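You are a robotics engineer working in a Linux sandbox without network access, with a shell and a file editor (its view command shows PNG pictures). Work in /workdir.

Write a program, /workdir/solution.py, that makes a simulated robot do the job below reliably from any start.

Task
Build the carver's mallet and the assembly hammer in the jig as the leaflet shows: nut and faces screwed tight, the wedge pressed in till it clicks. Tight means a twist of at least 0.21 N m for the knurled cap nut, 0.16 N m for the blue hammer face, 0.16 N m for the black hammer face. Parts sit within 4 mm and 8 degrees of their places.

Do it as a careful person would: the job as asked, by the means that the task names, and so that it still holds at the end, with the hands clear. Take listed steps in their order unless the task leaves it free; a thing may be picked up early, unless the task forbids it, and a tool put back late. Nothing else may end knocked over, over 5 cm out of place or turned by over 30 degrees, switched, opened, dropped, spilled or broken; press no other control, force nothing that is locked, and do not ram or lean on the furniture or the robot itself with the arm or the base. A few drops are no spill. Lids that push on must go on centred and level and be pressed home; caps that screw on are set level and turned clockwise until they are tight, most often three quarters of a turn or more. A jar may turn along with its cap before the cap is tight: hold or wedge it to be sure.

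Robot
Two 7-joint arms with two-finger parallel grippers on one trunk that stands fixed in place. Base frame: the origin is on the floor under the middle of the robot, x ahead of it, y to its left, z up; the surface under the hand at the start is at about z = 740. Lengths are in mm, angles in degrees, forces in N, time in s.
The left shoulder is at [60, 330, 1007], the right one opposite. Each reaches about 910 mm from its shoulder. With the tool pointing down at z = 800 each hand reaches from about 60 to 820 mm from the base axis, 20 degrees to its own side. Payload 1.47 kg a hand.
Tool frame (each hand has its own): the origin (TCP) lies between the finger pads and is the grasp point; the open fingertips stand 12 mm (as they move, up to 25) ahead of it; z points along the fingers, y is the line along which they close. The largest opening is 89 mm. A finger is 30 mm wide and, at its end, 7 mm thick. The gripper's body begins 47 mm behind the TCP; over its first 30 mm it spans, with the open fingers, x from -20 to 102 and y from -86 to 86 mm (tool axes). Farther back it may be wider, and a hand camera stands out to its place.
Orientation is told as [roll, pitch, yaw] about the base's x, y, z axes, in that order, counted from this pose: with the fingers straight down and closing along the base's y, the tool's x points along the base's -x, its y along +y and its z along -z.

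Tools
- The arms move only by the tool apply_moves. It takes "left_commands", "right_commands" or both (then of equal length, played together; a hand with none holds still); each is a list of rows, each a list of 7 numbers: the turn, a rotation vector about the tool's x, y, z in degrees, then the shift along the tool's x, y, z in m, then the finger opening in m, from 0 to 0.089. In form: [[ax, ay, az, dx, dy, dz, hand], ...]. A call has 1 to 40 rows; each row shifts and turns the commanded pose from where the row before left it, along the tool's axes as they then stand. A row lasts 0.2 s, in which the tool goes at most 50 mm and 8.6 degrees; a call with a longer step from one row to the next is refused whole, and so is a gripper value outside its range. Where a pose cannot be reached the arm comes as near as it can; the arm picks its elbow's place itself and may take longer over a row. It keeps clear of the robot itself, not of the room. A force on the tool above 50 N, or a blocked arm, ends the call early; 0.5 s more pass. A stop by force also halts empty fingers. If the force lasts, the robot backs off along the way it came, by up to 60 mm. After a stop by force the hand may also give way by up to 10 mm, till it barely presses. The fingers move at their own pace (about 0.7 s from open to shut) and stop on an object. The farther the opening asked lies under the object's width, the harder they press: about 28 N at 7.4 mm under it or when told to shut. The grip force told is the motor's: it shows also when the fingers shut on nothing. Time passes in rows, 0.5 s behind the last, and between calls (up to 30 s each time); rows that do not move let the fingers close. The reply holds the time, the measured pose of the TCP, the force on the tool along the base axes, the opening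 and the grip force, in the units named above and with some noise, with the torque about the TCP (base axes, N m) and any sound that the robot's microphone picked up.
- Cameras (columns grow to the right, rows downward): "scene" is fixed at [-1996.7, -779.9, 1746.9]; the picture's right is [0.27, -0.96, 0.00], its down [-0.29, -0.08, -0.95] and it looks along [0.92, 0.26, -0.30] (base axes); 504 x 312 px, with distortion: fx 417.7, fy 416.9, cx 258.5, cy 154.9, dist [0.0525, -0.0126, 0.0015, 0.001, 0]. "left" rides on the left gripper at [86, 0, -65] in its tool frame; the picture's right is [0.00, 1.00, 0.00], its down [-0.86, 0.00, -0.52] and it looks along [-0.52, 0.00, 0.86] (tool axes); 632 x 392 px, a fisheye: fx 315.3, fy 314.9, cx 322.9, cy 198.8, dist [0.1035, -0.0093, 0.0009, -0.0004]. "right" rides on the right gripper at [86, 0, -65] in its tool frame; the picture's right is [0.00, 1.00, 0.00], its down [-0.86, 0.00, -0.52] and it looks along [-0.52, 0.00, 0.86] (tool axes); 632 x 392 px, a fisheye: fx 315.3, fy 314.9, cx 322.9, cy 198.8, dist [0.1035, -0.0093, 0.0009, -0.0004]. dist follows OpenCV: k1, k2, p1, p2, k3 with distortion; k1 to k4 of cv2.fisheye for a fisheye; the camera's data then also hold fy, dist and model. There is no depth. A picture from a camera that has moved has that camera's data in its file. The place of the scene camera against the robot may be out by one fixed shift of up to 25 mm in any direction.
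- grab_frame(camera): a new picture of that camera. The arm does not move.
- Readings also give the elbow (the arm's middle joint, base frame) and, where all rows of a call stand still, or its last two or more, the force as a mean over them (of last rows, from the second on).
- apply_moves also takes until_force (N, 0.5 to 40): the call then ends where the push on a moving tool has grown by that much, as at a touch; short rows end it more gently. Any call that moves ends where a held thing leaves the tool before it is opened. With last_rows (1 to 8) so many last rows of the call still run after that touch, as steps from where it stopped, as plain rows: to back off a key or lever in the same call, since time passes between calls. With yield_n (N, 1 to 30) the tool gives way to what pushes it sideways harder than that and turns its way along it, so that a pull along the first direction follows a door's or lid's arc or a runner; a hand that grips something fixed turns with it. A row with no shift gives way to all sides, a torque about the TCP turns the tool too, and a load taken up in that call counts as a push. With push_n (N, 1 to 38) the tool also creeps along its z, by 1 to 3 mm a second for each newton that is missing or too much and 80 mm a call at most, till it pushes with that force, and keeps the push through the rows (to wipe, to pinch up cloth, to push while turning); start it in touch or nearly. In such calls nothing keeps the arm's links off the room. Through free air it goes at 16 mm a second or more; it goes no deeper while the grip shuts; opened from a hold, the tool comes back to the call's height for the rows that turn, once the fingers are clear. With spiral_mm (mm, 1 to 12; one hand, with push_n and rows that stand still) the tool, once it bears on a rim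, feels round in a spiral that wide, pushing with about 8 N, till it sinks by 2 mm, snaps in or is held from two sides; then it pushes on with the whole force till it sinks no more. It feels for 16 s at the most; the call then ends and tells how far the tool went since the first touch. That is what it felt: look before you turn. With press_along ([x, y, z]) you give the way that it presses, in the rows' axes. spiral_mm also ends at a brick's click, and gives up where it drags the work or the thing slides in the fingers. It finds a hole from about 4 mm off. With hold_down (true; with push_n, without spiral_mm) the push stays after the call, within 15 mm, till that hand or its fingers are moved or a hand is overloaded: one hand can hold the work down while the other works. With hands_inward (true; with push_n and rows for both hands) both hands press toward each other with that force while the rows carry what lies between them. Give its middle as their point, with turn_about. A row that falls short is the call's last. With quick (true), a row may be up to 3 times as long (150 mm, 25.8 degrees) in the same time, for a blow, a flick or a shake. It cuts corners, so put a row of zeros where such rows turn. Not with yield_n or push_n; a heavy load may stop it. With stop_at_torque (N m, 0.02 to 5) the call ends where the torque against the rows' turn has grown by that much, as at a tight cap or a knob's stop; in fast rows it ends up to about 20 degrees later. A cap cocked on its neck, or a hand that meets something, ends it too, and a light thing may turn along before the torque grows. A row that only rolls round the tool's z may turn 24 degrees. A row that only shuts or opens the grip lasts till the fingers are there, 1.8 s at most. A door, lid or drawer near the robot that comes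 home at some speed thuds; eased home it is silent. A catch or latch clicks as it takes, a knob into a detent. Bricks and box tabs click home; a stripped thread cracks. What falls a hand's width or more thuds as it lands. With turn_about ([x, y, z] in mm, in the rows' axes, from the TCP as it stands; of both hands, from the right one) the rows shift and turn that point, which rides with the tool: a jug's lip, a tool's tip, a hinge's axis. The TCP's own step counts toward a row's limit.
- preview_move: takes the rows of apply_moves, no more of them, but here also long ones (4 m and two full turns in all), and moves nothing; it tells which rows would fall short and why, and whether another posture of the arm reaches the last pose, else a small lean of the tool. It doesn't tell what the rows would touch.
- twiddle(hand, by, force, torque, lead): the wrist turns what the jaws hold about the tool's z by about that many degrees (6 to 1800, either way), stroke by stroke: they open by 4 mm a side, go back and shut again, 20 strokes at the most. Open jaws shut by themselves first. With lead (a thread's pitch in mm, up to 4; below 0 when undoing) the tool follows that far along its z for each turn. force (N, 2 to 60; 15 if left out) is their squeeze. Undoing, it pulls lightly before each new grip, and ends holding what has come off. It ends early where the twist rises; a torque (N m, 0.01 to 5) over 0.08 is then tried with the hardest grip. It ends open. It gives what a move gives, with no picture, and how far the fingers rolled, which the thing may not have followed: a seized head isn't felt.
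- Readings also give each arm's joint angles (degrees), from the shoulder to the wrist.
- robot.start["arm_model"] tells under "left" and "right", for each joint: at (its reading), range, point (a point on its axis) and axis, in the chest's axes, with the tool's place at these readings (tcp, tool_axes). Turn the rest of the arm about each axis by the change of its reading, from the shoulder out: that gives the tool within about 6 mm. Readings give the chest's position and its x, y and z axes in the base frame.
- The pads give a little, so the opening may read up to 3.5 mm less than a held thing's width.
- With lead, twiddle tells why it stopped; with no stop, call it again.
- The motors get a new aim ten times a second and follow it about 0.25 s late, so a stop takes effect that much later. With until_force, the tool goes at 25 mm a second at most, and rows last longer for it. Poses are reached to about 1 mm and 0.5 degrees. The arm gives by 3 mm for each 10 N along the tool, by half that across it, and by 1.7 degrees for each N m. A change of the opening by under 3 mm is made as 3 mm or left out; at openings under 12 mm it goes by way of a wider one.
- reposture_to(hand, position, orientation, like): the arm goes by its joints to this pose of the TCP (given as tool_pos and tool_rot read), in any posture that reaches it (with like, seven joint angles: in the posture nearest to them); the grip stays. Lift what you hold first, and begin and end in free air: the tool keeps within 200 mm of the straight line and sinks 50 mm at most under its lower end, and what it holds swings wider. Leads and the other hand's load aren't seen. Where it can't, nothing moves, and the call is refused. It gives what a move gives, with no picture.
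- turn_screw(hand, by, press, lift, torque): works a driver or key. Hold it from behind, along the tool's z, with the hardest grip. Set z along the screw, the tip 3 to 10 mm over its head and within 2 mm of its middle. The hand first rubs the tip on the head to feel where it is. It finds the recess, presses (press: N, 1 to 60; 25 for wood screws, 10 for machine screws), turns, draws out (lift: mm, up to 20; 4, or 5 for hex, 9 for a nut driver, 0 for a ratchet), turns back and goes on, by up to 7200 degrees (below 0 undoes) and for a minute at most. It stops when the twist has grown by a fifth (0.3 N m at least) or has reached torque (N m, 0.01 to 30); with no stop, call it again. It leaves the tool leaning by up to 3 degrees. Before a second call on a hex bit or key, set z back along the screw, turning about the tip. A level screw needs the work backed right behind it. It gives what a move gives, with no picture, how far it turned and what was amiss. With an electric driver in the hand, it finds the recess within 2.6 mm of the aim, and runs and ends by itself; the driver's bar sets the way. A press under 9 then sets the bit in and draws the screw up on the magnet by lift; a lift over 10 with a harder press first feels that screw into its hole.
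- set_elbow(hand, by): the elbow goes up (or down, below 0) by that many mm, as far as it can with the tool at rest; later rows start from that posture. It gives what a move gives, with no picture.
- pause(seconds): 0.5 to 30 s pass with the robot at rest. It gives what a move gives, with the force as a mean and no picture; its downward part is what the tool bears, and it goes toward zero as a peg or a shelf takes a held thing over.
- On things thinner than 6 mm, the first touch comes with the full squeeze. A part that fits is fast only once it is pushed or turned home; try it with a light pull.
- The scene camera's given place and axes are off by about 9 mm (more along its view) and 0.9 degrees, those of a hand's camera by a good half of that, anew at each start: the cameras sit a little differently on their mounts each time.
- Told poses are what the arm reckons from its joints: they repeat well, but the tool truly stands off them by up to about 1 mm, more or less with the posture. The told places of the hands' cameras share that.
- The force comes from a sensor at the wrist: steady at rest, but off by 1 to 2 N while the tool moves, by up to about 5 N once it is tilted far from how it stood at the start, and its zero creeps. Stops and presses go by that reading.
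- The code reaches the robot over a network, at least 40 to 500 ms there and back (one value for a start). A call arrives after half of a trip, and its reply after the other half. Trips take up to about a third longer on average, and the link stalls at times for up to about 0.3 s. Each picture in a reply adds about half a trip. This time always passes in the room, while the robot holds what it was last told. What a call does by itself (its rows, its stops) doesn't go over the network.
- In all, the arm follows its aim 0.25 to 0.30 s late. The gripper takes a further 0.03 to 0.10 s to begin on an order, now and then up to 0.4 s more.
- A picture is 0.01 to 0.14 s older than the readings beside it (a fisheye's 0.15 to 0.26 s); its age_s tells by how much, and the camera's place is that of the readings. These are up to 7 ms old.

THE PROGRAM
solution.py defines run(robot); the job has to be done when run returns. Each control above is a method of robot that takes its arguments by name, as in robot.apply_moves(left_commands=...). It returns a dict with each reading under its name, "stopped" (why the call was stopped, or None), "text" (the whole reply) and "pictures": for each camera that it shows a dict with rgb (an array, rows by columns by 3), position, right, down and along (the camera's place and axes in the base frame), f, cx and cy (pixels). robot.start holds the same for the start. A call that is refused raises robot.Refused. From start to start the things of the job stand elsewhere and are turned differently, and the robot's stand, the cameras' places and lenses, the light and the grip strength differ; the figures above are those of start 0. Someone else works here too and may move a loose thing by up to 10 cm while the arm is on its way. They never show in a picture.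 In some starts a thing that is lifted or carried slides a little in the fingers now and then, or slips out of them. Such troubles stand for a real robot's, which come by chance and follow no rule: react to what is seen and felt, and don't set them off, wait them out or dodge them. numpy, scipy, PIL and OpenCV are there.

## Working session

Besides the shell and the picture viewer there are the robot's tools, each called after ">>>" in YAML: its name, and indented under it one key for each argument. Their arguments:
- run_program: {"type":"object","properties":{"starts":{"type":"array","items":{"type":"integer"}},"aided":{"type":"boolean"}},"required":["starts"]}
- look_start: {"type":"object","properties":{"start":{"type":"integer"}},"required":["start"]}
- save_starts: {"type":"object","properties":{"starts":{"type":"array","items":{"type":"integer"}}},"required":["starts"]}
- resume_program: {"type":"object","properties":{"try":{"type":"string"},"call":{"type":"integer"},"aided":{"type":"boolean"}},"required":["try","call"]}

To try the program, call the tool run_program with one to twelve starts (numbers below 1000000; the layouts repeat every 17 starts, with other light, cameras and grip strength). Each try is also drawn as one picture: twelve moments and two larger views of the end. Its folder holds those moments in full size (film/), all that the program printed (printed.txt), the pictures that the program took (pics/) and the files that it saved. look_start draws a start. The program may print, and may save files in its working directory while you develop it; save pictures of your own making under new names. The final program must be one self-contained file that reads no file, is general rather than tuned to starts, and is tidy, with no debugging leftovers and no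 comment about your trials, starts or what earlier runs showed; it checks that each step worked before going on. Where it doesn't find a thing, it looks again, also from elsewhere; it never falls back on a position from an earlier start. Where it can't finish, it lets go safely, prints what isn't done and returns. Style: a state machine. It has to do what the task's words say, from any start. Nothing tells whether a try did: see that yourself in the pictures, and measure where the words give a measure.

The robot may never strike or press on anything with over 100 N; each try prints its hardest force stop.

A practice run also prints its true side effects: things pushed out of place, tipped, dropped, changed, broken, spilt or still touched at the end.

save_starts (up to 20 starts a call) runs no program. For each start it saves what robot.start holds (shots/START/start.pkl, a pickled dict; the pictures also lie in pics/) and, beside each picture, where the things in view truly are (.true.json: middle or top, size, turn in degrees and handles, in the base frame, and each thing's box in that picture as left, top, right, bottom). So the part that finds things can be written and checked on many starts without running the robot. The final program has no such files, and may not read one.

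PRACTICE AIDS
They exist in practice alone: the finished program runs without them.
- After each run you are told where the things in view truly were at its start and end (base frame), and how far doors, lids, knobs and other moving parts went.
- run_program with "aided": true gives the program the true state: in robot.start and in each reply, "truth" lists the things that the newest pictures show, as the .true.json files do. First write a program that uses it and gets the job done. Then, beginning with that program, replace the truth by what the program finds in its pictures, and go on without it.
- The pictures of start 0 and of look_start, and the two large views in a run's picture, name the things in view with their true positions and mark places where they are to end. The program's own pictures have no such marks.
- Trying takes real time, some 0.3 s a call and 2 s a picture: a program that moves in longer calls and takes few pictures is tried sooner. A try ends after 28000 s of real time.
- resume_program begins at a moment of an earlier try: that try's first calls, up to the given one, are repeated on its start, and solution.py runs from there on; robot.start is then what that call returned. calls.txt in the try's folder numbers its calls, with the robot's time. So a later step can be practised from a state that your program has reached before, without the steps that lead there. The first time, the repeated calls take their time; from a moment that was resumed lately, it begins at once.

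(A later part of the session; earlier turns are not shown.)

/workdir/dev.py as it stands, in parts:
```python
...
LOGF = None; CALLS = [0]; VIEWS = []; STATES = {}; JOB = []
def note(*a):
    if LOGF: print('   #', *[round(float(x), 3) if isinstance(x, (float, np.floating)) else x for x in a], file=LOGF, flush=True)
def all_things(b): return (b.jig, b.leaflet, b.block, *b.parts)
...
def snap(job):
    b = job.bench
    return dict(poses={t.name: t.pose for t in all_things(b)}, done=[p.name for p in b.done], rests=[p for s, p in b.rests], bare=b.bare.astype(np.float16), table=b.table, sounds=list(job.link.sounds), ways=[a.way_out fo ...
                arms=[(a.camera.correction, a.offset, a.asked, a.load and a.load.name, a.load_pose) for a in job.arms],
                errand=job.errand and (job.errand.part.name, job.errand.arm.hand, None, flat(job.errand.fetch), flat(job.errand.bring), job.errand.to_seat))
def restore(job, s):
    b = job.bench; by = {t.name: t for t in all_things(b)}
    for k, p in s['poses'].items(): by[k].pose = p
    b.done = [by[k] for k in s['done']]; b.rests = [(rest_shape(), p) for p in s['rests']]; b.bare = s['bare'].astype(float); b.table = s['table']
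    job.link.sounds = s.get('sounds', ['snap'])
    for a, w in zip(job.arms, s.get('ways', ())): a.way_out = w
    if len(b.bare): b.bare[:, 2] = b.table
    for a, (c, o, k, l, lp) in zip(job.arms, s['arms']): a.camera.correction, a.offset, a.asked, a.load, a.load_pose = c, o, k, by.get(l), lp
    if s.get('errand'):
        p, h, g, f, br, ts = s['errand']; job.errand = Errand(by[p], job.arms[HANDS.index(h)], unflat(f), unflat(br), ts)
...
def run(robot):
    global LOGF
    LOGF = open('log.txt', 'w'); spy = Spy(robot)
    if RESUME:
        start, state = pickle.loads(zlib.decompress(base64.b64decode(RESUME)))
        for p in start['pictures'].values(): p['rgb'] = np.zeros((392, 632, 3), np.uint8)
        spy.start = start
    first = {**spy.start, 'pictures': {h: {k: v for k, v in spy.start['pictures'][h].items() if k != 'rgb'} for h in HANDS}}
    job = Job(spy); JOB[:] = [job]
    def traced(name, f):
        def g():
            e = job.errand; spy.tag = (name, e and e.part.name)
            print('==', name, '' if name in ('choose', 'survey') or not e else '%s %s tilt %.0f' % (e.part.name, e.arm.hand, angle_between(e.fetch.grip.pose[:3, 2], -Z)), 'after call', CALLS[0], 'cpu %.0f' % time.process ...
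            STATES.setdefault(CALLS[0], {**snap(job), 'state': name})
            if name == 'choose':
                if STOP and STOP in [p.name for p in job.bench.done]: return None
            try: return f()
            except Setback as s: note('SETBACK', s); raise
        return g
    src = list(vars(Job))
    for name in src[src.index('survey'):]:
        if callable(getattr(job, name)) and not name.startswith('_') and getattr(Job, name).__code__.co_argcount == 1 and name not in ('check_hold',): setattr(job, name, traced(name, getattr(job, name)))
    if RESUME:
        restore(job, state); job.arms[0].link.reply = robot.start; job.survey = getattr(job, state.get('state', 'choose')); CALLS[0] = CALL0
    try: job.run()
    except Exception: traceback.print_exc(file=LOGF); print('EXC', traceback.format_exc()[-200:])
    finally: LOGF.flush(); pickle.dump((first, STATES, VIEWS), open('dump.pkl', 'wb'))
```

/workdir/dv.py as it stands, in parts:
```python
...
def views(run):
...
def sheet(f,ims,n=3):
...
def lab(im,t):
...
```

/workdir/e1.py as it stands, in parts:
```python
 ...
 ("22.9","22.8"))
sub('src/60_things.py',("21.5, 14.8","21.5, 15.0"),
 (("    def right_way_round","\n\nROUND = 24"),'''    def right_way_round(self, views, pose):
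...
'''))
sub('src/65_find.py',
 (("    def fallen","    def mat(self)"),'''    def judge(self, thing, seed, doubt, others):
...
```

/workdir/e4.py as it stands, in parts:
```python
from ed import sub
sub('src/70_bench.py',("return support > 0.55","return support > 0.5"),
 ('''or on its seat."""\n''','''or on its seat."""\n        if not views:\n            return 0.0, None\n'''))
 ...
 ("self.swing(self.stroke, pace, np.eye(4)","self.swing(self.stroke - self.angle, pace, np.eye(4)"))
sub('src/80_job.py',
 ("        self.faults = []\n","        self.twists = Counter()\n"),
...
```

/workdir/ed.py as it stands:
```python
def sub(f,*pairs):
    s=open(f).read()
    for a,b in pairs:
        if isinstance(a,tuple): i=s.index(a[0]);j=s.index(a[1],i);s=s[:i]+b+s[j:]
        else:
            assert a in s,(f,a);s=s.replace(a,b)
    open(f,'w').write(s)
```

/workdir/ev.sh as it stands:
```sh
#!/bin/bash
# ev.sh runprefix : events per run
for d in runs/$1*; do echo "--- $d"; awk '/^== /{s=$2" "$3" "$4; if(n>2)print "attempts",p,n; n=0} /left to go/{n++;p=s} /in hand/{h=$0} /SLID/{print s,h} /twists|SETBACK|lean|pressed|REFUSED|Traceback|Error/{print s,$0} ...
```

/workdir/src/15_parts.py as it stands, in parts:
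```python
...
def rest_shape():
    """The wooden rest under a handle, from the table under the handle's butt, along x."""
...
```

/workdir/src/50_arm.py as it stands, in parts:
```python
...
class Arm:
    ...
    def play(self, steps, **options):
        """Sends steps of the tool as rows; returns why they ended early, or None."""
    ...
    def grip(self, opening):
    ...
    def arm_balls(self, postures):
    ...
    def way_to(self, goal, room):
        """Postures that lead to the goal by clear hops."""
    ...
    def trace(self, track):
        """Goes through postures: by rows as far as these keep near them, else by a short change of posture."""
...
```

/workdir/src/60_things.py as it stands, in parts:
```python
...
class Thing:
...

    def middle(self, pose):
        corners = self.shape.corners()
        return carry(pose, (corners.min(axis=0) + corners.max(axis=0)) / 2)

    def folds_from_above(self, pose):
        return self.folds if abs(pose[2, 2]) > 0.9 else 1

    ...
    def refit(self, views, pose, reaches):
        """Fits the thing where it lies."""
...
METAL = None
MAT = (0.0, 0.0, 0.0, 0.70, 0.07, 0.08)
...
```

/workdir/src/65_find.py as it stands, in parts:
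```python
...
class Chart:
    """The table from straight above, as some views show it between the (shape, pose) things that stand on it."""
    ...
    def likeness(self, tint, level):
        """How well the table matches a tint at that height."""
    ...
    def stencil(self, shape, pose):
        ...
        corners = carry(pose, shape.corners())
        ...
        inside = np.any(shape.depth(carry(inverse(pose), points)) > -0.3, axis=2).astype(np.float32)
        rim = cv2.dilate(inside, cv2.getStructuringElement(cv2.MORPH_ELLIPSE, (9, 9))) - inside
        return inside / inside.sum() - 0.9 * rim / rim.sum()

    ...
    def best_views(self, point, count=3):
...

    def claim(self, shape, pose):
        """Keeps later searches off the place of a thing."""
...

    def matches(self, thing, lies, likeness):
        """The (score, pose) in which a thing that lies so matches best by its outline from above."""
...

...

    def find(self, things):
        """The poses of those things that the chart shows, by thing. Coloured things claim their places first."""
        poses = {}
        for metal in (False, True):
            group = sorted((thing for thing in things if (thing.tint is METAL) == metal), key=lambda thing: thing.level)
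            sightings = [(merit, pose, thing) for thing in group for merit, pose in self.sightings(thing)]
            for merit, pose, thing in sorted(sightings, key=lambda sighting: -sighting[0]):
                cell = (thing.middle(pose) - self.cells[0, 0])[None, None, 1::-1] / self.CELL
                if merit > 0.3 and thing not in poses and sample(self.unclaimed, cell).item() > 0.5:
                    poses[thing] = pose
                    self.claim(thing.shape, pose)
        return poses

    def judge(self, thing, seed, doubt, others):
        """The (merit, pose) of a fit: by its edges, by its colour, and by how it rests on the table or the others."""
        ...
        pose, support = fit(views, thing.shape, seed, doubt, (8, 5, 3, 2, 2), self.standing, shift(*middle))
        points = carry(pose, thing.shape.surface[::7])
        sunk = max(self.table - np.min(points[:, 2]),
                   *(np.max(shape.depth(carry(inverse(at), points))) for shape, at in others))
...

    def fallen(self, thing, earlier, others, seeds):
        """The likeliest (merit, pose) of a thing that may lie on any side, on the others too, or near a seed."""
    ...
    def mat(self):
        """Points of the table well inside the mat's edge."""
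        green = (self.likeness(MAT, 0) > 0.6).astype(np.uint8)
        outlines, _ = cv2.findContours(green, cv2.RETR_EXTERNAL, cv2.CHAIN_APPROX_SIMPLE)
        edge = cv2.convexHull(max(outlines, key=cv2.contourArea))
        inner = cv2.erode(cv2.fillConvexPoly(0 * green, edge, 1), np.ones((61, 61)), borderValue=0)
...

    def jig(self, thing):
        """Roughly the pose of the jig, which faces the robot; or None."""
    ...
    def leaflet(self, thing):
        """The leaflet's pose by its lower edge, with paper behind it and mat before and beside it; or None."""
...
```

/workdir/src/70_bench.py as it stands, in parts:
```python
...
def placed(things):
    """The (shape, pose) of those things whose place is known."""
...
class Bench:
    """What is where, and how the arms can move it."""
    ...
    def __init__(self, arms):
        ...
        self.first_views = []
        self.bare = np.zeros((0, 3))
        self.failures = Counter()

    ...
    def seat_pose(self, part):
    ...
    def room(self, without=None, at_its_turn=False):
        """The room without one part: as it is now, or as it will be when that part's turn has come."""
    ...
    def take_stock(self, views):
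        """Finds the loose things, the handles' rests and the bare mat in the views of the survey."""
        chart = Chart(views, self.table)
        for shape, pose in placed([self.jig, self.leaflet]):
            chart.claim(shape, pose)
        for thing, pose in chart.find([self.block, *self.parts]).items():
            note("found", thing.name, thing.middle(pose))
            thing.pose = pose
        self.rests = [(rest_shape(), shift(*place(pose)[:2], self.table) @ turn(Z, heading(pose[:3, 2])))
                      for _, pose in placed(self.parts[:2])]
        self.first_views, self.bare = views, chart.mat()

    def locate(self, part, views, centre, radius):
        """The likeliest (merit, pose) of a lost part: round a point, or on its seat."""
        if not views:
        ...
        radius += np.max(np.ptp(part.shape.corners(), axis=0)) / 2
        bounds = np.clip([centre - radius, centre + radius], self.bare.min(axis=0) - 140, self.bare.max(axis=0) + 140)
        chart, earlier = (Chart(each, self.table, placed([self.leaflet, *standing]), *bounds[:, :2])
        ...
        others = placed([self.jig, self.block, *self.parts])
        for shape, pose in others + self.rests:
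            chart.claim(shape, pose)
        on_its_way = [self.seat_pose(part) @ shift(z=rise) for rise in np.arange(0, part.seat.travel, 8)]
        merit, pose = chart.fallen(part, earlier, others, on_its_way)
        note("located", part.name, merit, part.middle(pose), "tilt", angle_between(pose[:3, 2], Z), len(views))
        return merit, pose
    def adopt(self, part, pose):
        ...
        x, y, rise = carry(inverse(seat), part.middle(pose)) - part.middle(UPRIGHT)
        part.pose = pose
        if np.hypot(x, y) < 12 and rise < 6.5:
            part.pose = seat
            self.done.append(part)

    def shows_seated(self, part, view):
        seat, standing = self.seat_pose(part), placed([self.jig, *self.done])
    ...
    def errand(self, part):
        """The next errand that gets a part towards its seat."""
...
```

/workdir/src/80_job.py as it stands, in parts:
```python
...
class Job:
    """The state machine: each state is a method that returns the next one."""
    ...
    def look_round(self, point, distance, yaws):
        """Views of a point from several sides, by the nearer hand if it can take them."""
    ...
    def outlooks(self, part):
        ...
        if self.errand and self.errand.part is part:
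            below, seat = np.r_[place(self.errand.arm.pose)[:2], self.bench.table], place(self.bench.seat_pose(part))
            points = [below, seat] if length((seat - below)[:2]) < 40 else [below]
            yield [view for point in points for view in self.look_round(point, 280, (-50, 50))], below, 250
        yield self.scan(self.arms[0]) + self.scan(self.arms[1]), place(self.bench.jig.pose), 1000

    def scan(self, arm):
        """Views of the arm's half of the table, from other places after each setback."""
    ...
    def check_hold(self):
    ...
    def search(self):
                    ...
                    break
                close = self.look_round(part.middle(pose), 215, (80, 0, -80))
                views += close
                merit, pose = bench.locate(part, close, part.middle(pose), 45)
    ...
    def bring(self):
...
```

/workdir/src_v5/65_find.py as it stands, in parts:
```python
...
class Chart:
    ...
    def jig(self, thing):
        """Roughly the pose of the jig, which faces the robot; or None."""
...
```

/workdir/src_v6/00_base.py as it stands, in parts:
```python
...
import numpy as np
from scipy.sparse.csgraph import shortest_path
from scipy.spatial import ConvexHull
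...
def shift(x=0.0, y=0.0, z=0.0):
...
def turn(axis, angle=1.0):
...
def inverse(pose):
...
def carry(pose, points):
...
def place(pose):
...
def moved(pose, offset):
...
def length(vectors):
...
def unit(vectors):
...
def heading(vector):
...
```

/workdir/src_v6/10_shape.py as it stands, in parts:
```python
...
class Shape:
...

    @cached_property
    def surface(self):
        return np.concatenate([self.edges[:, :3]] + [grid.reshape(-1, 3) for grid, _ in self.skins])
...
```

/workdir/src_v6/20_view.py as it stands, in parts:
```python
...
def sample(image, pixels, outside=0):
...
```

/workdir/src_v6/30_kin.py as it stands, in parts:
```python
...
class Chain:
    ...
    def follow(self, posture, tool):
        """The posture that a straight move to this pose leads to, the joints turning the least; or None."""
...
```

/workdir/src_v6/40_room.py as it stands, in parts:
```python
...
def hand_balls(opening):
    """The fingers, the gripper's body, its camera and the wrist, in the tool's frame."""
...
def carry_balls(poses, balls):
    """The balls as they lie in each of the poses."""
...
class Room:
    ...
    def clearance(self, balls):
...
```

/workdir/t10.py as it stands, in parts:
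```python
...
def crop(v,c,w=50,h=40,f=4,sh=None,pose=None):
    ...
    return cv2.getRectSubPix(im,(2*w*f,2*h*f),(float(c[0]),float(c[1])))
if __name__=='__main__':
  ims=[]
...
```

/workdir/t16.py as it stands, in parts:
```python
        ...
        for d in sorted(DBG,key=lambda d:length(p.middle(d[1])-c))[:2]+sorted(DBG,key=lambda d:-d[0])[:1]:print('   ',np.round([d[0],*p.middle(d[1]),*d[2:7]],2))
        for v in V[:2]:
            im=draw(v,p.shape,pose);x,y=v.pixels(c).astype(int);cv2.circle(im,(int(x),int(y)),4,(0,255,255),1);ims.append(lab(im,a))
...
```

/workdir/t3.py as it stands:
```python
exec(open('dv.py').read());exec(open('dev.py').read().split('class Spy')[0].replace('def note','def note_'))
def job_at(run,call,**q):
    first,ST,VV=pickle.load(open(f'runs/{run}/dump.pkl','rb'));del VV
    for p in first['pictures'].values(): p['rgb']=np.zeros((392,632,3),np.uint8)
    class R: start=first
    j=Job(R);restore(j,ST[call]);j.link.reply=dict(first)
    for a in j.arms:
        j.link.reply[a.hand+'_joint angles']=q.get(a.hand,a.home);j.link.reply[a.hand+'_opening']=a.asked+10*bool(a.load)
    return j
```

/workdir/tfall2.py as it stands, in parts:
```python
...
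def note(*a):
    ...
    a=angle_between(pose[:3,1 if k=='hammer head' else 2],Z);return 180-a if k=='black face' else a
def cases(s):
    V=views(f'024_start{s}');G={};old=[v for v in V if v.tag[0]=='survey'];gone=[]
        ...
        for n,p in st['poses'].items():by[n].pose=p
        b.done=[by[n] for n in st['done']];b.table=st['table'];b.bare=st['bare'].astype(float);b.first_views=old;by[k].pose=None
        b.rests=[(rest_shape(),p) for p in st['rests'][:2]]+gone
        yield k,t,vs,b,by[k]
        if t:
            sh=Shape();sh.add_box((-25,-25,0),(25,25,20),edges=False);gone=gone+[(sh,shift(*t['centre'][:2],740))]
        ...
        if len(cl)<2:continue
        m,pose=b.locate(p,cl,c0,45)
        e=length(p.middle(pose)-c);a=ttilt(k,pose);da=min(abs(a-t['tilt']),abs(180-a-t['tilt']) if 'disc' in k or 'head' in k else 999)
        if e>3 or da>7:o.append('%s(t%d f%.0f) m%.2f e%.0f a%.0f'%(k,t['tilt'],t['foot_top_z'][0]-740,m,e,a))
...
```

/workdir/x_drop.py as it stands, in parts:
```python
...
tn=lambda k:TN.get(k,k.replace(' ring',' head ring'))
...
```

View /workdir/v/a.png

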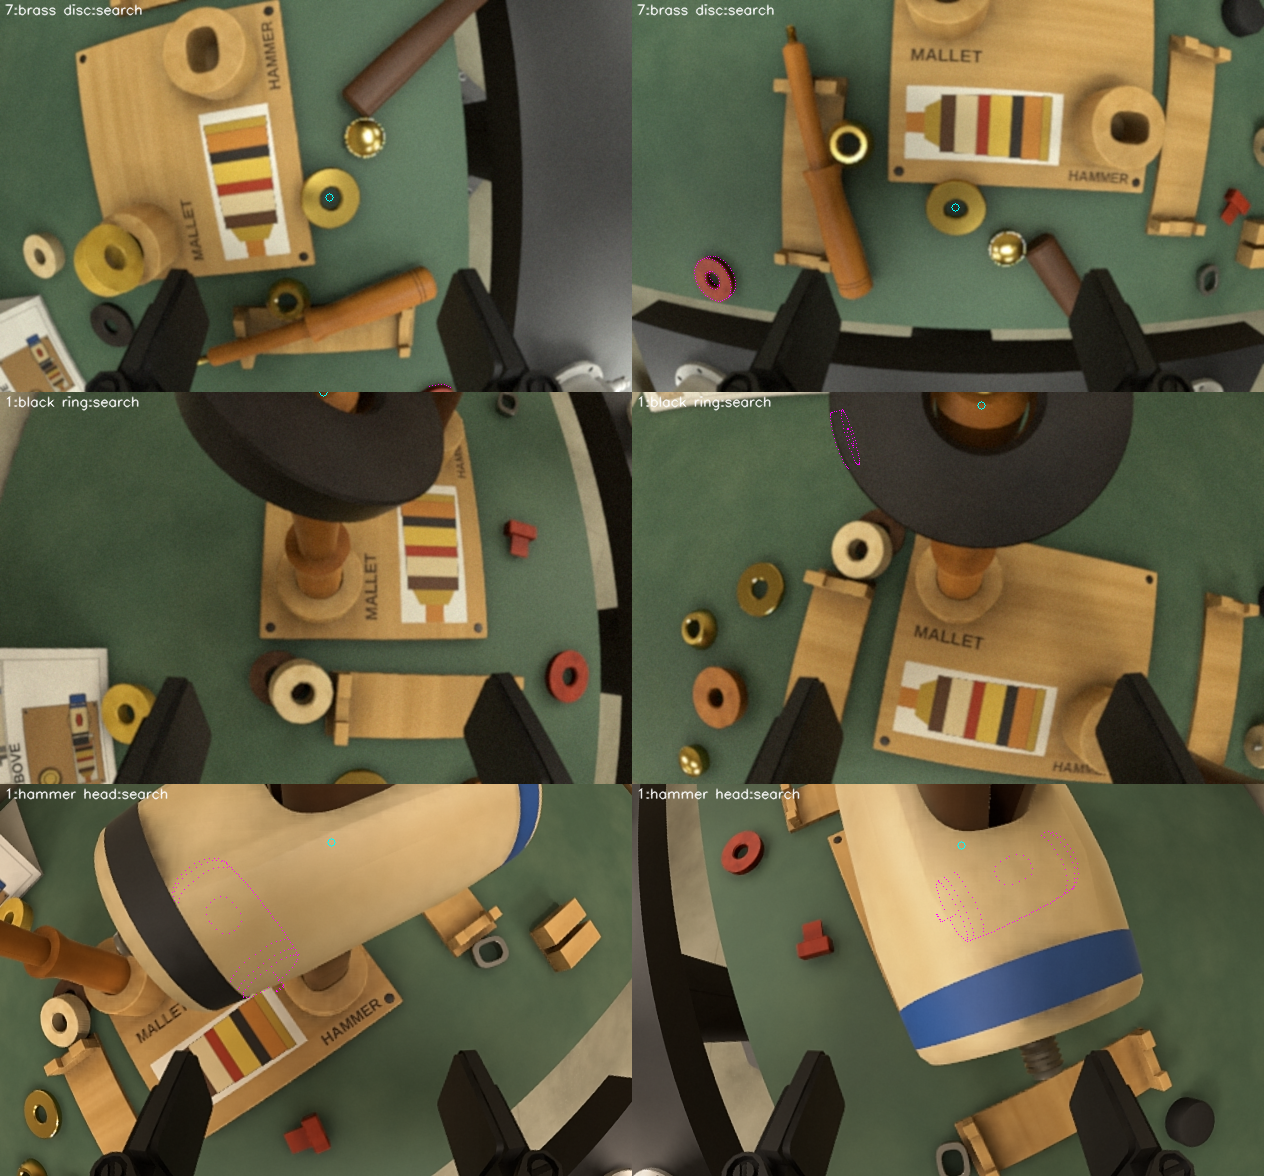

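```bash
cd /workdir && cat > e5.py <<'EOF'
from ed import sub
sub('src/10_shape.py',("    @cached_property\n    def surface",'''    def middle(self, pose):
        corners = self.corners()
        return carry(pose, (corners.min(axis=0) + corners.max(axis=0)) / 2)

    @cached_property
    def surface'''))
sub('src/60_things.py',("""        corners = self.shape.corners()
        return carry(pose, (corners.min(axis=0) + corners.max(axis=0)) / 2)
""","        return self.shape.middle(pose)\n"))
sub('src/65_find.py',("""        points = carry(pose, thing.shape.surface[::7])
""","""        if any(length(shape.middle(at) - thing.middle(pose)) < 5 for shape, at in others):
            return 0.0, pose
        points = carry(pose, thing.shape.surface[::7])
"""))
sub('src/70_bench.py',("""        on_its_way = [self.seat_pose(part) @ shift(z=rise) for rise in np.arange(0, part.seat.travel, 8)]
        merit, pose = chart.fallen(part, earlier, others, on_its_way)
""","""        on_its_way = [self.seat_pose(part) @ shift(z=rise) for rise in np.arange(0, part.seat.travel + 4, 8)]
        cocked = [on_its_way[-2] @ turn(axis, angle) for axis in (X, Y) for angle in (-25, 25)]
        merit, pose = chart.fallen(part, earlier, others, on_its_way + cocked)
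"""))
sub('src/80_job.py',
 (("            below, seat =","        yield self.scan(self.arms[0])"),'''            hand = place(self.errand.arm.pose)
            below = np.r_[hand[:2], self.bench.table]
            yield self.look_round(below, np.clip(length(hand - below) + 140, 280, 410), (-50, 50)), below, 250
'''),
 ("""                close = self.look_round(part.middle(pose), 215, (80, 0, -80))
""","""                try:
                    part.pose = pose
                    close = self.look_round(part.middle(pose), 215, (80, 0, -80))
                finally:
                    part.pose = None
"""))
EOF
python3 e5.py; export OMP_NUM_THREADS=1; (timeout 560 python3 tfall2.py 1 3 4 5 > o1.txt 2>&1 &) ; timeout 560 python3 tfall2.py 9 10 11 > o2.txt 2>&1; timeout 200 python3 tdet.py 34 35 36 37 | cut -c1-250; cat o1.txt o2.txt
```

```text
1 88s search ok 10 [0.85 0.86] close ok 12 [0.7  0.72] [black ring search m0.39 d4 n2 e267] | [hammer head search m0.35 d1 n2 e153] | blue face OFF m0.28
3 94s search ok 14 [0.63 0.79] close ok 15 [0.64 0.74] [brass disc search m0.61 d73 n2 e202] | [wedge search m0.34 d440 n2 e498]
9 28s search ok 5 [0.73 0.77] close ok 5 [0.73 0.75] 
10 85s search ok 14 [0.73 0.75] close ok 14 [0.54 0.7 ] mallet handle OFF m0.09 | [brass disc search m0.90 d42 n2 e234]
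11 95s search ok 13 [0.7  0.74] close ok 15 [0.6  0.71] [brass disc search m0.92 d11 n2 e182] | [cap nut search m0.63 d14 n2 e243]Traceback (most recent call last):
  File "/workdir/tdet.py", line 3, in <module>
    th=make_things();ims=[]
       ^^^^^^^^^^^
NameError: name 'make_things' is not defined
```

```bash
cd /workdir && python3 - <<'EOF'
from ed import sub
sub('tfall2.py',("def cases(s):","FOUND={}\ndef cases(s):\n    FOUND.clear()"),
 ("        yield k,t,vs,b,by[k]\n","        for n,p in FOUND.items():by[n].pose=p\n        yield k,t,vs,b,by[k]\n"),
 ("        m,pose=b.locate(p,cl,c0,45)\n","        m,pose=b.locate(p,cl,c0,45);FOUND[k]=pose\n"))
EOF
cat > tdet2.py <<'EOF'
# survey regression on dev runs
exec(open('t3.py').read());import sys
for run in sys.argv[1:]:
    V=views(run);S=[v for v in V if v.tag[0]=='survey'];st=V[len(S)].d['state'];b=Bench([]);b.jig.pose=st['poses']['jig'];b.leaflet.pose=st['poses']['leaflet'];b.table=st['table']
    T={k:t for v in S for k,t in v.truth.items()};t0=time.time();b.take_stock(S)
    e={p.name:(round(float(length((p.middle(p.pose)-p.middle(st['poses'][p.name]))[:2])),1) if p.pose is not None else 999) for p in b.parts}
    print(run,'%.0fs'%(time.time()-t0),{k:v for k,v in e.items() if v>1},end='; ')
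EOF
cat > x_inj.py <<'EOF'

RS = {}
old_bring = Job.bring
def x_bring(self):
    e, b, spy = self.errand, self.bench, self.link.robot; arm, part = e.arm, e.part
    if not RS:
        R = RS['r'] = np.random.default_rng(int(np.sum(spy.start['pictures']['left']['rgb'][::7, ::7])))
        w = np.array([.5, .5, 1.5, .7, .7, .7, .7, .7, .7, 1, 1.5, 1.5, 1.5, 1.5, 1.2, 1.2]); RS['p'] = [b.parts[i] for i in R.choice(16, 4, False, w / w.sum())]
        note('PLAN', [p.name for p in RS['p']])
    R = RS['r']
    if part not in RS['p']: return old_bring(self)
    RS['p'].remove(part); mode = 'lift' if R.random() < .35 else 'carry'
    if mode == 'lift':
        d = unit(arm.pose[:3, 0] * (1, 1, 0)); p = arm.pose; g = moved(p, R.uniform(15, 40) * d); s = inverse(p) @ g; q = arm.chain.follow(arm.posture, moved(p, 100 * d))
        if b.room().clearance(carry_balls(moved(p, 100 * d), hand_balls(80)))[0] < 10 or q is None or b.room().clearance(arm.arm_balls(q))[0] < 10: mode = 'carry'
        else: arm.asked = e.fetch.grip.width + 12; arm.play([s, s])
    if mode == 'carry':
        w = [arm.posture, *arm.way_to(e.bring.posture, b.room())]
        q = np.concatenate([np.linspace(x, y, int(abs(x - y).max() / 5) + 2)[1:] for x, y in itertools.pairwise(w)])
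        arm.trace(q[:max(1, int(len(q) * R.uniform(0.1, 1.05)))]); arm.grip(e.fetch.grip.width + 12)
    note('DROP', part.name, mode, place(arm.pose)); arm.grip(e.fetch.grip.width - 10); self.check_hold()
    return old_bring(self)
Job.bring = x_bring
EOF
python3 - <<'EOF'
from ed import sub
sub('dev.py',("    if LOGF: print('   #'","    if LOGF and a[0] != 'judged': print('   #'"),("name not in ('check_hold',)","name not in ('check_hold',)"))
sub('ev.sh',("/twists|SETBACK","/twists|DROP|located|SETBACK"))
EOF
export OMP_NUM_THREADS=1; (timeout 560 python3 tfall2.py 3 10 11 > o1.txt 2>&1 &) ; timeout 300 python3 tdet2.py 024_start{0,1,2,3,4,5,6,7,8,9,10,11}; echo; timeout 250 python3 tfar.py odd 1 2 ; cat o1.txt
```

```text
024_start0 11s {}; 024_start1 10s {}; 024_start2 9s {'brass cone': 999}; 024_start3 7s {}; 024_start4 9s {}; 024_start5 11s {}; 024_start6 10s {}; 024_start7 10s {}; 024_start8 9s {}; 024_start9 11s {}; 024_start10 9s {'cap nut': 1.3}; 024_start11 11s {'cap nut': 999}; 
1 [ 520. -150.] slow 11 {'direct': 7, 'relay': 7} yellow  Y90 t30 d0 | hammer  Y45 t10 d3 | wedge X180 t10 d8 | blue fa X180 t90 d0
2 [ 620. -100.] slow 7 {'relay': 8, 'direct': 6} stage yellow ring | stage cap nut | stage blue face | brass c X90 t10 d6 | cream r Y90 t10 d9 | collar X180 t80 d11 | hammer  Y90 t50 d0 | blue fa X180 t90 d0
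3 145s search ok 14 [0.63 0.79] close ok 15 [0.64 0.74] [brass disc search m0.70 d73 n2 e196] | [wedge search m0.34 d440 n2 e498]
4 105s search ok 10 [0.87 0.88] close ok 12 [0.77 0.79] [cap nut search m0.55 d208 n2 e368] | cap nut(t169 f-3) m0.88 e2 a180 | [collar search m0.52 d9 n2 e277] | [blue face search m0.10 d189 n2 e183]
```

```bash
cd /workdir && cat > t17.py <<'EOF'
exec(open('t3.py').read());import sys
for run,name in (('024_start2','brass cone'),('024_start11','cap nut')):
    V=views(run);S=[v for v in V if v.tag[0]=='survey'];st=V[len(S)].d['state'];b=Bench([]);b.jig.pose=st['poses']['jig'];b.leaflet.pose=st['poses']['leaflet'];b.table=st['table']
    old=Chart.sightings
    def s(self,t):
        r=list(old(self,t))
        if t.tint is None:print(t.name,[(round(float(m),2),*t.middle(p)[:2].round().tolist()) for m,p in sorted(r,key=lambda x:-x[0])[:3]])
        return r
    Chart.sightings=s;b.take_stock(S);Chart.sightings=old
    T={k:t for v in S for k,t in v.truth.items()};print(name,'was',st['poses'][name][:3,3],'true',T[tn(name)]['centre'],len(S))
EOF
OMP_NUM_THREADS=1 python3 t17.py; cat o1.txt | tr -s ' '
```

```text
brass disc [(0.53, 430.0, -30.0), (0.28, 425.0, 126.0), (0.17, 427.0, -182.0)]
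cap nut [(0.59, 794.0, -118.0), (0.16, 500.0, 45.0), (0.15, 654.0, 91.0)]
collar [(0.57, 425.0, -179.0), (0.25, 792.0, -118.0), (0.15, 432.0, -256.0)]
brass cone [(0.23, 786.0, -116.0), (0.21, 428.0, -178.0), (0.14, 359.0, -701.0)]
brass cone was [425.99 125.17 740.77] true [426.0, 125.0, 747.0] 14
brass disc [(0.57, 302.0, -68.0), (0.32, 343.0, 226.0), (0.15, 395.0, -74.0)]
cap nut [(0.22, 307.0, -139.0), (0.19, 531.0, 154.0), (0.17, 552.0, -238.0)]
collar [(0.64, 390.0, -73.0), (0.24, 300.0, -148.0), (0.19, 339.0, 225.0)]
brass cone [(0.58, 347.0, 223.0), (0.25, 304.0, -144.0), (0.24, 393.0, -74.0)]
cap nut was [ 298.71 -148.38  740.93] true [299.0, -149.0, 750.0] 14
3 145s search ok 14 [0.63 0.79] close ok 15 [0.64 0.74] [brass disc search m0.70 d73 n2 e196] | [wedge search m0.34 d440 n2 e498]
4 105s search ok 10 [0.87 0.88] close ok 12 [0.77 0.79] [cap nut search m0.55 d208 n2 e368] | cap nut(t169 f-3) m0.88 e2 a180 | [collar search m0.52 d9 n2 e277] | [blue face search m0.10 d189 n2 e183]
5 145s search ok 13 [0.62 0.65] close ok 14 [0.58 0.64] collar(t0 f0) m0.79 e1 a9 | [brass cone search m0.83 d39 n2 e139] | [brass disc search m0.90 d52 n2 e231]
```

```bash
cd /workdir && cat > t17.py <<'EOF'
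exec(open('t10.py').read().split("if __name__")[0]);exec(open('t3.py').read());import sys
ims=[]
for run,name in (('024_start2','brass cone'),('024_start11','cap nut')):
    V=views(run);S=[v for v in V if v.tag[0]=='survey'];st=V[len(S)].d['state'];b=Bench([]);b.jig.pose=st['poses']['jig'];b.leaflet.pose=st['poses']['leaflet'];b.table=st['table']
    old=Chart.matches
    def s(self,t,l,k):
        r=old(self,t,l,k)
        if t.name==name:
            print(t.name,[(round(float(m),2),*t.middle(p)[:2].round().tolist()) for m,p in r]);c=t.middle(st['poses'][name]);vs=self.best_views(c)
            print([S.index(v) for v in vs],t.refit(vs,st['poses'][name],(6,4,2.5,2))[1])
            ims.extend(crop(v,c,40,32,4,t.shape,st['poses'][name]) for v in vs)
            i,j=((c[:2]-self.cells[0,0,:2])/2).astype(int);ims.append(cv2.resize(np.dstack([cv2.getRectSubPix(k,(80,64),(float(j),float(i)))*255]*3).astype(np.uint8),(320,256)))
        return r
    Chart.matches=s;b.take_stock(S);Chart.matches=old
sheet('v/a.png',ims,4)
EOF
OMP_NUM_THREADS=1 python3 t17.py
```

```text
brass cone [(0.53, 428.0, -178.0), (0.53, 790.0, -116.0), (0.34, 642.0, 100.0), (0.34, 960.0, 660.0), (0.34, 440.0, -32.0), (0.31, 358.0, -702.0)]
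[0, 10, 3] 0.8108729779329499
cap nut [(0.52, 384.0, 102.0), (0.52, 394.0, -178.0), (0.5, 534.0, 104.0), (0.5, 536.0, 152.0), (0.49, 550.0, -236.0), (0.48, 306.0, -140.0)]
[13, 10, 12] 0.7840165731605907
```

View /workdir/v/a.png

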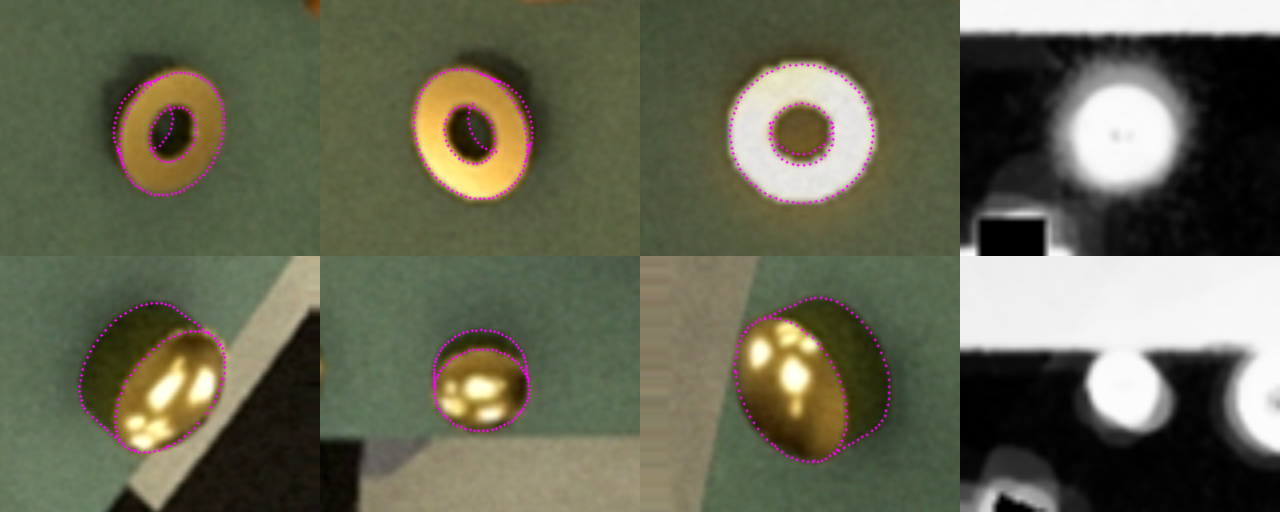

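```bash
cd /workdir && pkill -f tfall2; cat > e6.py <<'EOF'
from ed import sub
sub('src/65_find.py',
 ("""        rim = cv2.dilate(inside, cv2.getStructuringElement(cv2.MORPH_ELLIPSE, (9, 9))) - inside
""","""        rim = cv2.dilate(inside, cv2.getStructuringElement(cv2.MORPH_ELLIPSE, (9, 9))) * ~binary_fill_holes(inside)
"""),
 (("    def claim(self","    def matches"),'''    def area(self, corners):
        """A mask of the cells between the corners."""
        cells = (corners - self.cells[0, 0])[:, 1::-1] / self.CELL
        return cv2.fillConvexPoly(0 * self.unclaimed, cv2.convexHull(cells.astype(np.int32)), 1)

    def claim(self, things):
        """Keeps later searches off the places of these (shape, pose)."""
        for shape, pose in things:
            self.unclaimed *= 1 - self.area(carry(pose, shape.corners()))

'''),
 (("    def find(self","    def judge"),'''    def find(self, things):
        """Gives their poses to those things that the chart shows, the clearest first."""
        things = sorted(things, key=lambda thing: thing.level)
        sightings = [(merit, pose, thing) for thing in things for merit, pose in self.sightings(thing)]
        for merit, pose, thing in sorted(sightings, key=lambda sighting: -sighting[0]):
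            cell = (thing.middle(pose) - self.cells[0, 0])[None, None, 1::-1] / self.CELL
            if merit > 0.3 and thing.pose is None and sample(self.unclaimed, cell).item() > 0.5:
                note("found", thing.name, merit, thing.middle(pose))
                thing.pose = pose
                self.claim([(thing.shape, pose)])

'''),
 ('"""Points of the table well inside the mat\'s edge."""','"""Points round the mat\'s edge."""'),
 (("        edge = cv2.convexHull(max(","    def jig(self"),'''        columns, rows = cv2.convexHull(max(outlines, key=cv2.contourArea))[:, 0].T
        return self.cells[rows, columns]

'''))
sub('src/00_base.py',("from scipy.sparse","from scipy.ndimage import binary_fill_holes\nfrom scipy.sparse"))
sub('src/70_bench.py',
 (("        chart = Chart(views, self.table)\n","    def locate"),'''        chart = Chart(views, self.table)
        self.first_views, self.mat = views, chart.mat()
        chart.unclaimed = chart.area(self.mat)
        self.bare = chart.cells[::10, ::10][cv2.erode(chart.unclaimed, np.ones((61, 61)), borderValue=0)[::10, ::10] > 0]
        chart.claim(placed([self.jig, self.leaflet]))
        chart.find(thing for thing in (self.block, *self.parts) if thing.tint is not METAL)
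        self.rests = [(rest_shape(), shift(*place(pose)[:2], self.table) @ turn(Z, heading(pose[:3, 2])))
                      for _, pose in placed(self.parts[:2])]
        chart.claim(self.rests)
        chart.find(part for part in self.parts if part.tint is METAL)

'''),
 ("self.bare.min(axis=0) - 140, self.bare.max(axis=0) + 140","self.mat.min(axis=0) - 80, self.mat.max(axis=0) + 80"),
 ("""        for shape, pose in others + self.rests:
            chart.claim(shape, pose)
""","""        chart.unclaimed = chart.area(self.mat)
        chart.claim(others + self.rests)
"""),
 ("        self.bare = np.zeros((0, 3))\n","        self.mat = self.bare = np.zeros((0, 3))\n"))
sub('dev.py',("table=b.table,","table=b.table, mat=b.mat,"),("; b.table = s['table']","; b.table = s['table']; b.mat = s.get('mat')"))
sub('tfall2.py',("b.first_views=old;","b.first_views=old;b.mat=mat;"),("gone=[]\n","gone=[];mat=Chart(old,740).mat()\n"))
sub('tdet2.py',("for run in","M=[]\ndef note(*a):M.append((round(float(a[2]),2),a[1]))\nfor run in"),("if v>1},end='; ')","if v>1.5},sorted(M)[:2]);M.clear()"))
EOF
python3 e6.py; export OMP_NUM_THREADS=1; (timeout 560 python3 tfall2.py 3 4 5 > o3.txt 2>&1 &) ; timeout 300 python3 tdet2.py 024_start{0,1,2,3,4,5,6,7,8,9,10,11} 021_start4{6,7,8,9} 023_start50; timeout 300 python3 tfall2.py 10 11; cat o3.txt
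```

```text
024_start0 6s {} [(0.48, 'wedge'), (0.49, 'brass disc')]
024_start1 6s {} [(0.51, 'cap nut'), (0.55, 'hammer head')]
024_start2 6s {} [(0.48, 'brass cone'), (0.53, 'wedge')]
024_start3 6s {} [(0.53, 'brass disc'), (0.58, 'hammer head')]
024_start4 6s {} [(0.52, 'wedge'), (0.55, 'cap nut')]
024_start5 6s {} [(0.54, 'cap nut'), (0.59, 'brass cone')]
024_start6 6s {} [(0.5, 'cap nut'), (0.54, 'brass disc')]
024_start7 6s {} [(0.5, 'hammer head'), (0.53, 'brass disc')]
024_start8 5s {} [(0.55, 'wedge'), (0.57, 'cap nut')]
024_start9 5s {} [(0.48, 'brass disc'), (0.5, 'brass cone')]
024_start10 5s {} [(0.5, 'brass cone'), (0.51, 'brass disc')]
024_start11 5s {'cap nut': 999} [(0.56, 'hammer head'), (0.59, 'brass disc')]
021_start46 6s {} [(0.45, 'hammer head'), (0.48, 'wedge')]
021_start47 6s {} [(0.5, 'brass cone'), (0.54, 'wedge')]
021_start48 6s {} [(0.56, 'brass disc'), (0.58, 'cap nut')]
021_start49 6s {} [(0.53, 'brass disc'), (0.57, 'hammer head')]
023_start50 6s {} [(0.56, 'hammer head'), (0.58, 'hammer handle')]
10 88s search ok 15 [0.63 0.73] close ok 14 [0.53 0.7 ] mallet handle OFF m0.09
11 89s search ok 14 [0.7  0.74] close ok 15 [0.6  0.71] [cap nut search m0.63 d14 n2 e243]
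3 93s search ok 14 [0.64 0.8 ] close ok 15 [0.66 0.73] [brass disc search m0.70 d73 n2 e196] | [wedge search m0.34 d440 n2 e498]
4 85s search ok 10 [0.87 0.88] close ok 12 [0.76 0.79] [cap nut search m0.59 d208 n2 e433] | cap nut(t169 f-3) m0.88 e2 a180 | [collar search m0.66 d9 n2 e398] | [blue face search m0.10 d189 n2 e183]
5 89s search ok 13 [0.62 0.72] close ok 14 [0.58 0.64] collar(t0 f0) m0.79 e1 a9 | [brass disc search m0.78 d52 n2 e235] | [cap nut search m0.66 d90 n2 e427]
```

```bash
cd /workdir && export OMP_NUM_THREADS=1; python3 t17.py; cp v/a.png v/b.png; sed -i 's/for v in V\[:2\]:/for v in sorted(V,key=lambda v:-len(v.trace(p.shape,pose)[0]))[:1]:/' t16.py; python3 t16.py "3:brass disc:search" "4:collar:search" "5:cap nut:search" "11:cap nut:search"
```

```text
brass cone [(0.67, 790.0, -116.0), (0.62, 428.0, -178.0), (0.38, 962.0, 504.0), (0.38, 440.0, -32.0), (0.35, 432.0, 132.0), (0.28, 390.0, -704.0)]
[0, 10, 3] 0.8108729779329499
cap nut [(0.48, 306.0, -140.0), (0.46, 386.0, -72.0), (0.46, 842.0, 510.0), (0.4, 812.0, 508.0), (0.4, 338.0, 232.0), (0.4, 286.0, -62.0)]
[13, 10, 12] 0.7840165731605907
3:brass disc:search 0.6149072863977945 [389.73 284.77 780.29] true [405.  87. 744.] 0 seat [670.74  70.73 967.01]
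    [  0.21 432.08  91.28 794.05   0.22   0.8  147.25 -26.8    1.  ]
    [  0.15 435.47  91.91 799.14   0.16   0.73 148.35 -42.3    0.  ]
    [  0.61 389.73 284.77 780.29   0.68   0.97 131.3  -15.44   1.  ]
4:collar:search 0.6643982484017249 [ 324.53 -327.    758.67] true [523. -69. 988.] 22 seat [524.49 -70.32 931.63]
    [  0.12 524.34 -70.53 962.04   0.13   0.64  65.3    0.05   1.  ]
    [  0.14 524.63 -70.58 952.45   0.15   0.88  69.     0.21   1.  ]
    [   0.66  324.53 -327.    758.67    0.73    0.98   78.9    -3.18    1.  ]
5:cap nut:search 0.6622239177875937 [ 322.93 -101.66  757.86] true [575. 243. 750.] 0 seat [620.04  20.83 975.42]
    [  0.62 575.37 242.65 751.11   0.6    1.   111.     0.     0.  ]
    [  0.26 575.37 240.4  750.11   0.31   1.   110.05   0.     0.  ]
    [   0.66  322.93 -101.66  757.86    0.73    0.98   69.3     1.62    1.  ]
11:cap nut:search 0.6316804324500388 [385.94 149.28 811.93] true [453. -80. 768.] 90 seat [570.51  20.41 975.19]
    [   0.4   366.16 -195.84  766.      0.47    1.    101.     -9.16    1.  ]
    [   0.28  366.72 -196.68  762.48    0.41    1.    102.25  -10.87    1.  ]
    [  0.63 385.94 149.28 811.93   0.72   0.95 116.   -60.33   1.  ]
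```

View /workdir/v/a.png

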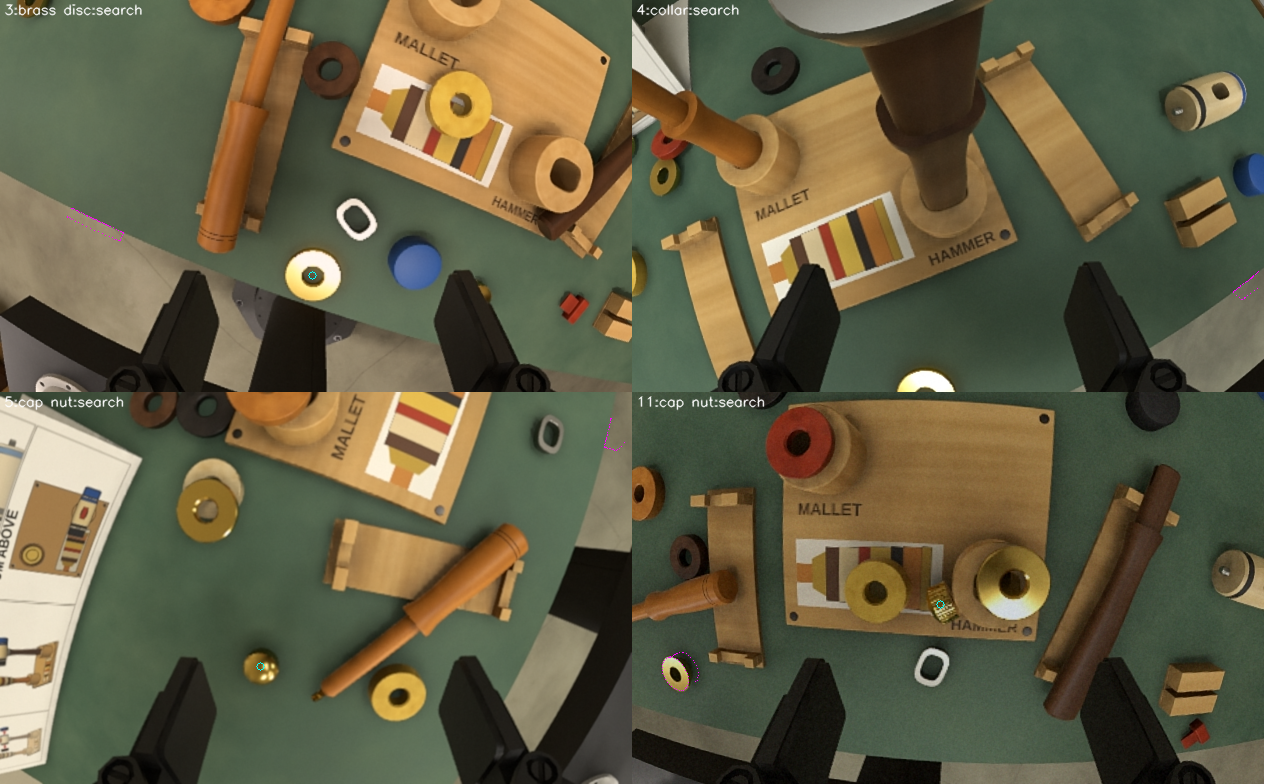

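```bash
cd /workdir && cat > t18.py <<'EOF'
exec(open('t3.py').read());import sys
ims=[]
for run in sys.argv[1:]:
    V=views(run);S=[v for v in V if v.tag[0]=='survey'];ch=Chart(S,740);m=ch.mat();L=ch.likeness(MAT,0)
    im=np.dstack([L*200,L*200,L*200]).astype(np.uint8);im[...,0]+=(55*(1-ch.area(m))).astype(np.uint8)
    cv2.polylines(im,[((m-ch.cells[0,0])[:,1::-1]/2).astype(np.int32)],True,(255,0,255),1);ims.append(lab(cv2.resize(im[::-1,::-1],None,fx=.6,fy=.6,interpolation=cv2.INTER_AREA),run))
sheet('v/a.png',ims,3)
EOF
OMP_NUM_THREADS=1 python3 t18.py 024_start{2,3,4,5,10,11}
```

```text
(no output)
```

View /workdir/v/a.png

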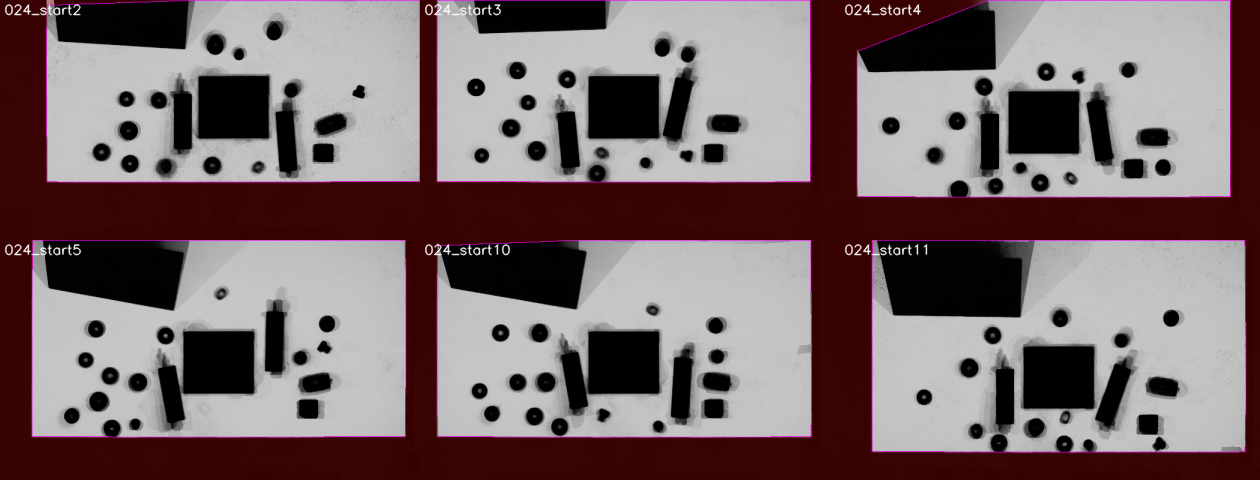

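```bash
cd /workdir && sed -i "s/(('024_start2','brass cone'),('024_start11','cap nut'))/(('024_start11','cap nut'),)/; s/^        return r$/            sc=cv2.filter2D(k,-1,self.stencil(t.shape,l));print(sc[i-4:i+7:2,j-4:j+7:2]);ims.append(cv2.resize(np.dstack([128+127*np.sign(self.stencil(t.shape,l))]*3).astype(np.uint8),(320,256),interpolation=0));del ims[:3]\n        return r/" t17.py && OMP_NUM_THREADS=1 python3 t17.py
```

```text
cap nut [(0.48, 306.0, -140.0), (0.46, 386.0, -72.0), (0.46, 842.0, 510.0), (0.4, 812.0, 508.0), (0.4, 338.0, 232.0), (0.4, 286.0, -62.0)]
[13, 10, 12] 0.7840165731605907
[[0.22 0.3  0.34 0.31 0.24 0.17]
 [0.18 0.28 0.35 0.3  0.2  0.13]
 [0.24 0.35 0.44 0.4  0.29 0.22]
 [0.3  0.4  0.47 0.47 0.42 0.36]
 [0.31 0.38 0.44 0.46 0.47 0.45]
 [0.24 0.32 0.38 0.4  0.41 0.39]]
```

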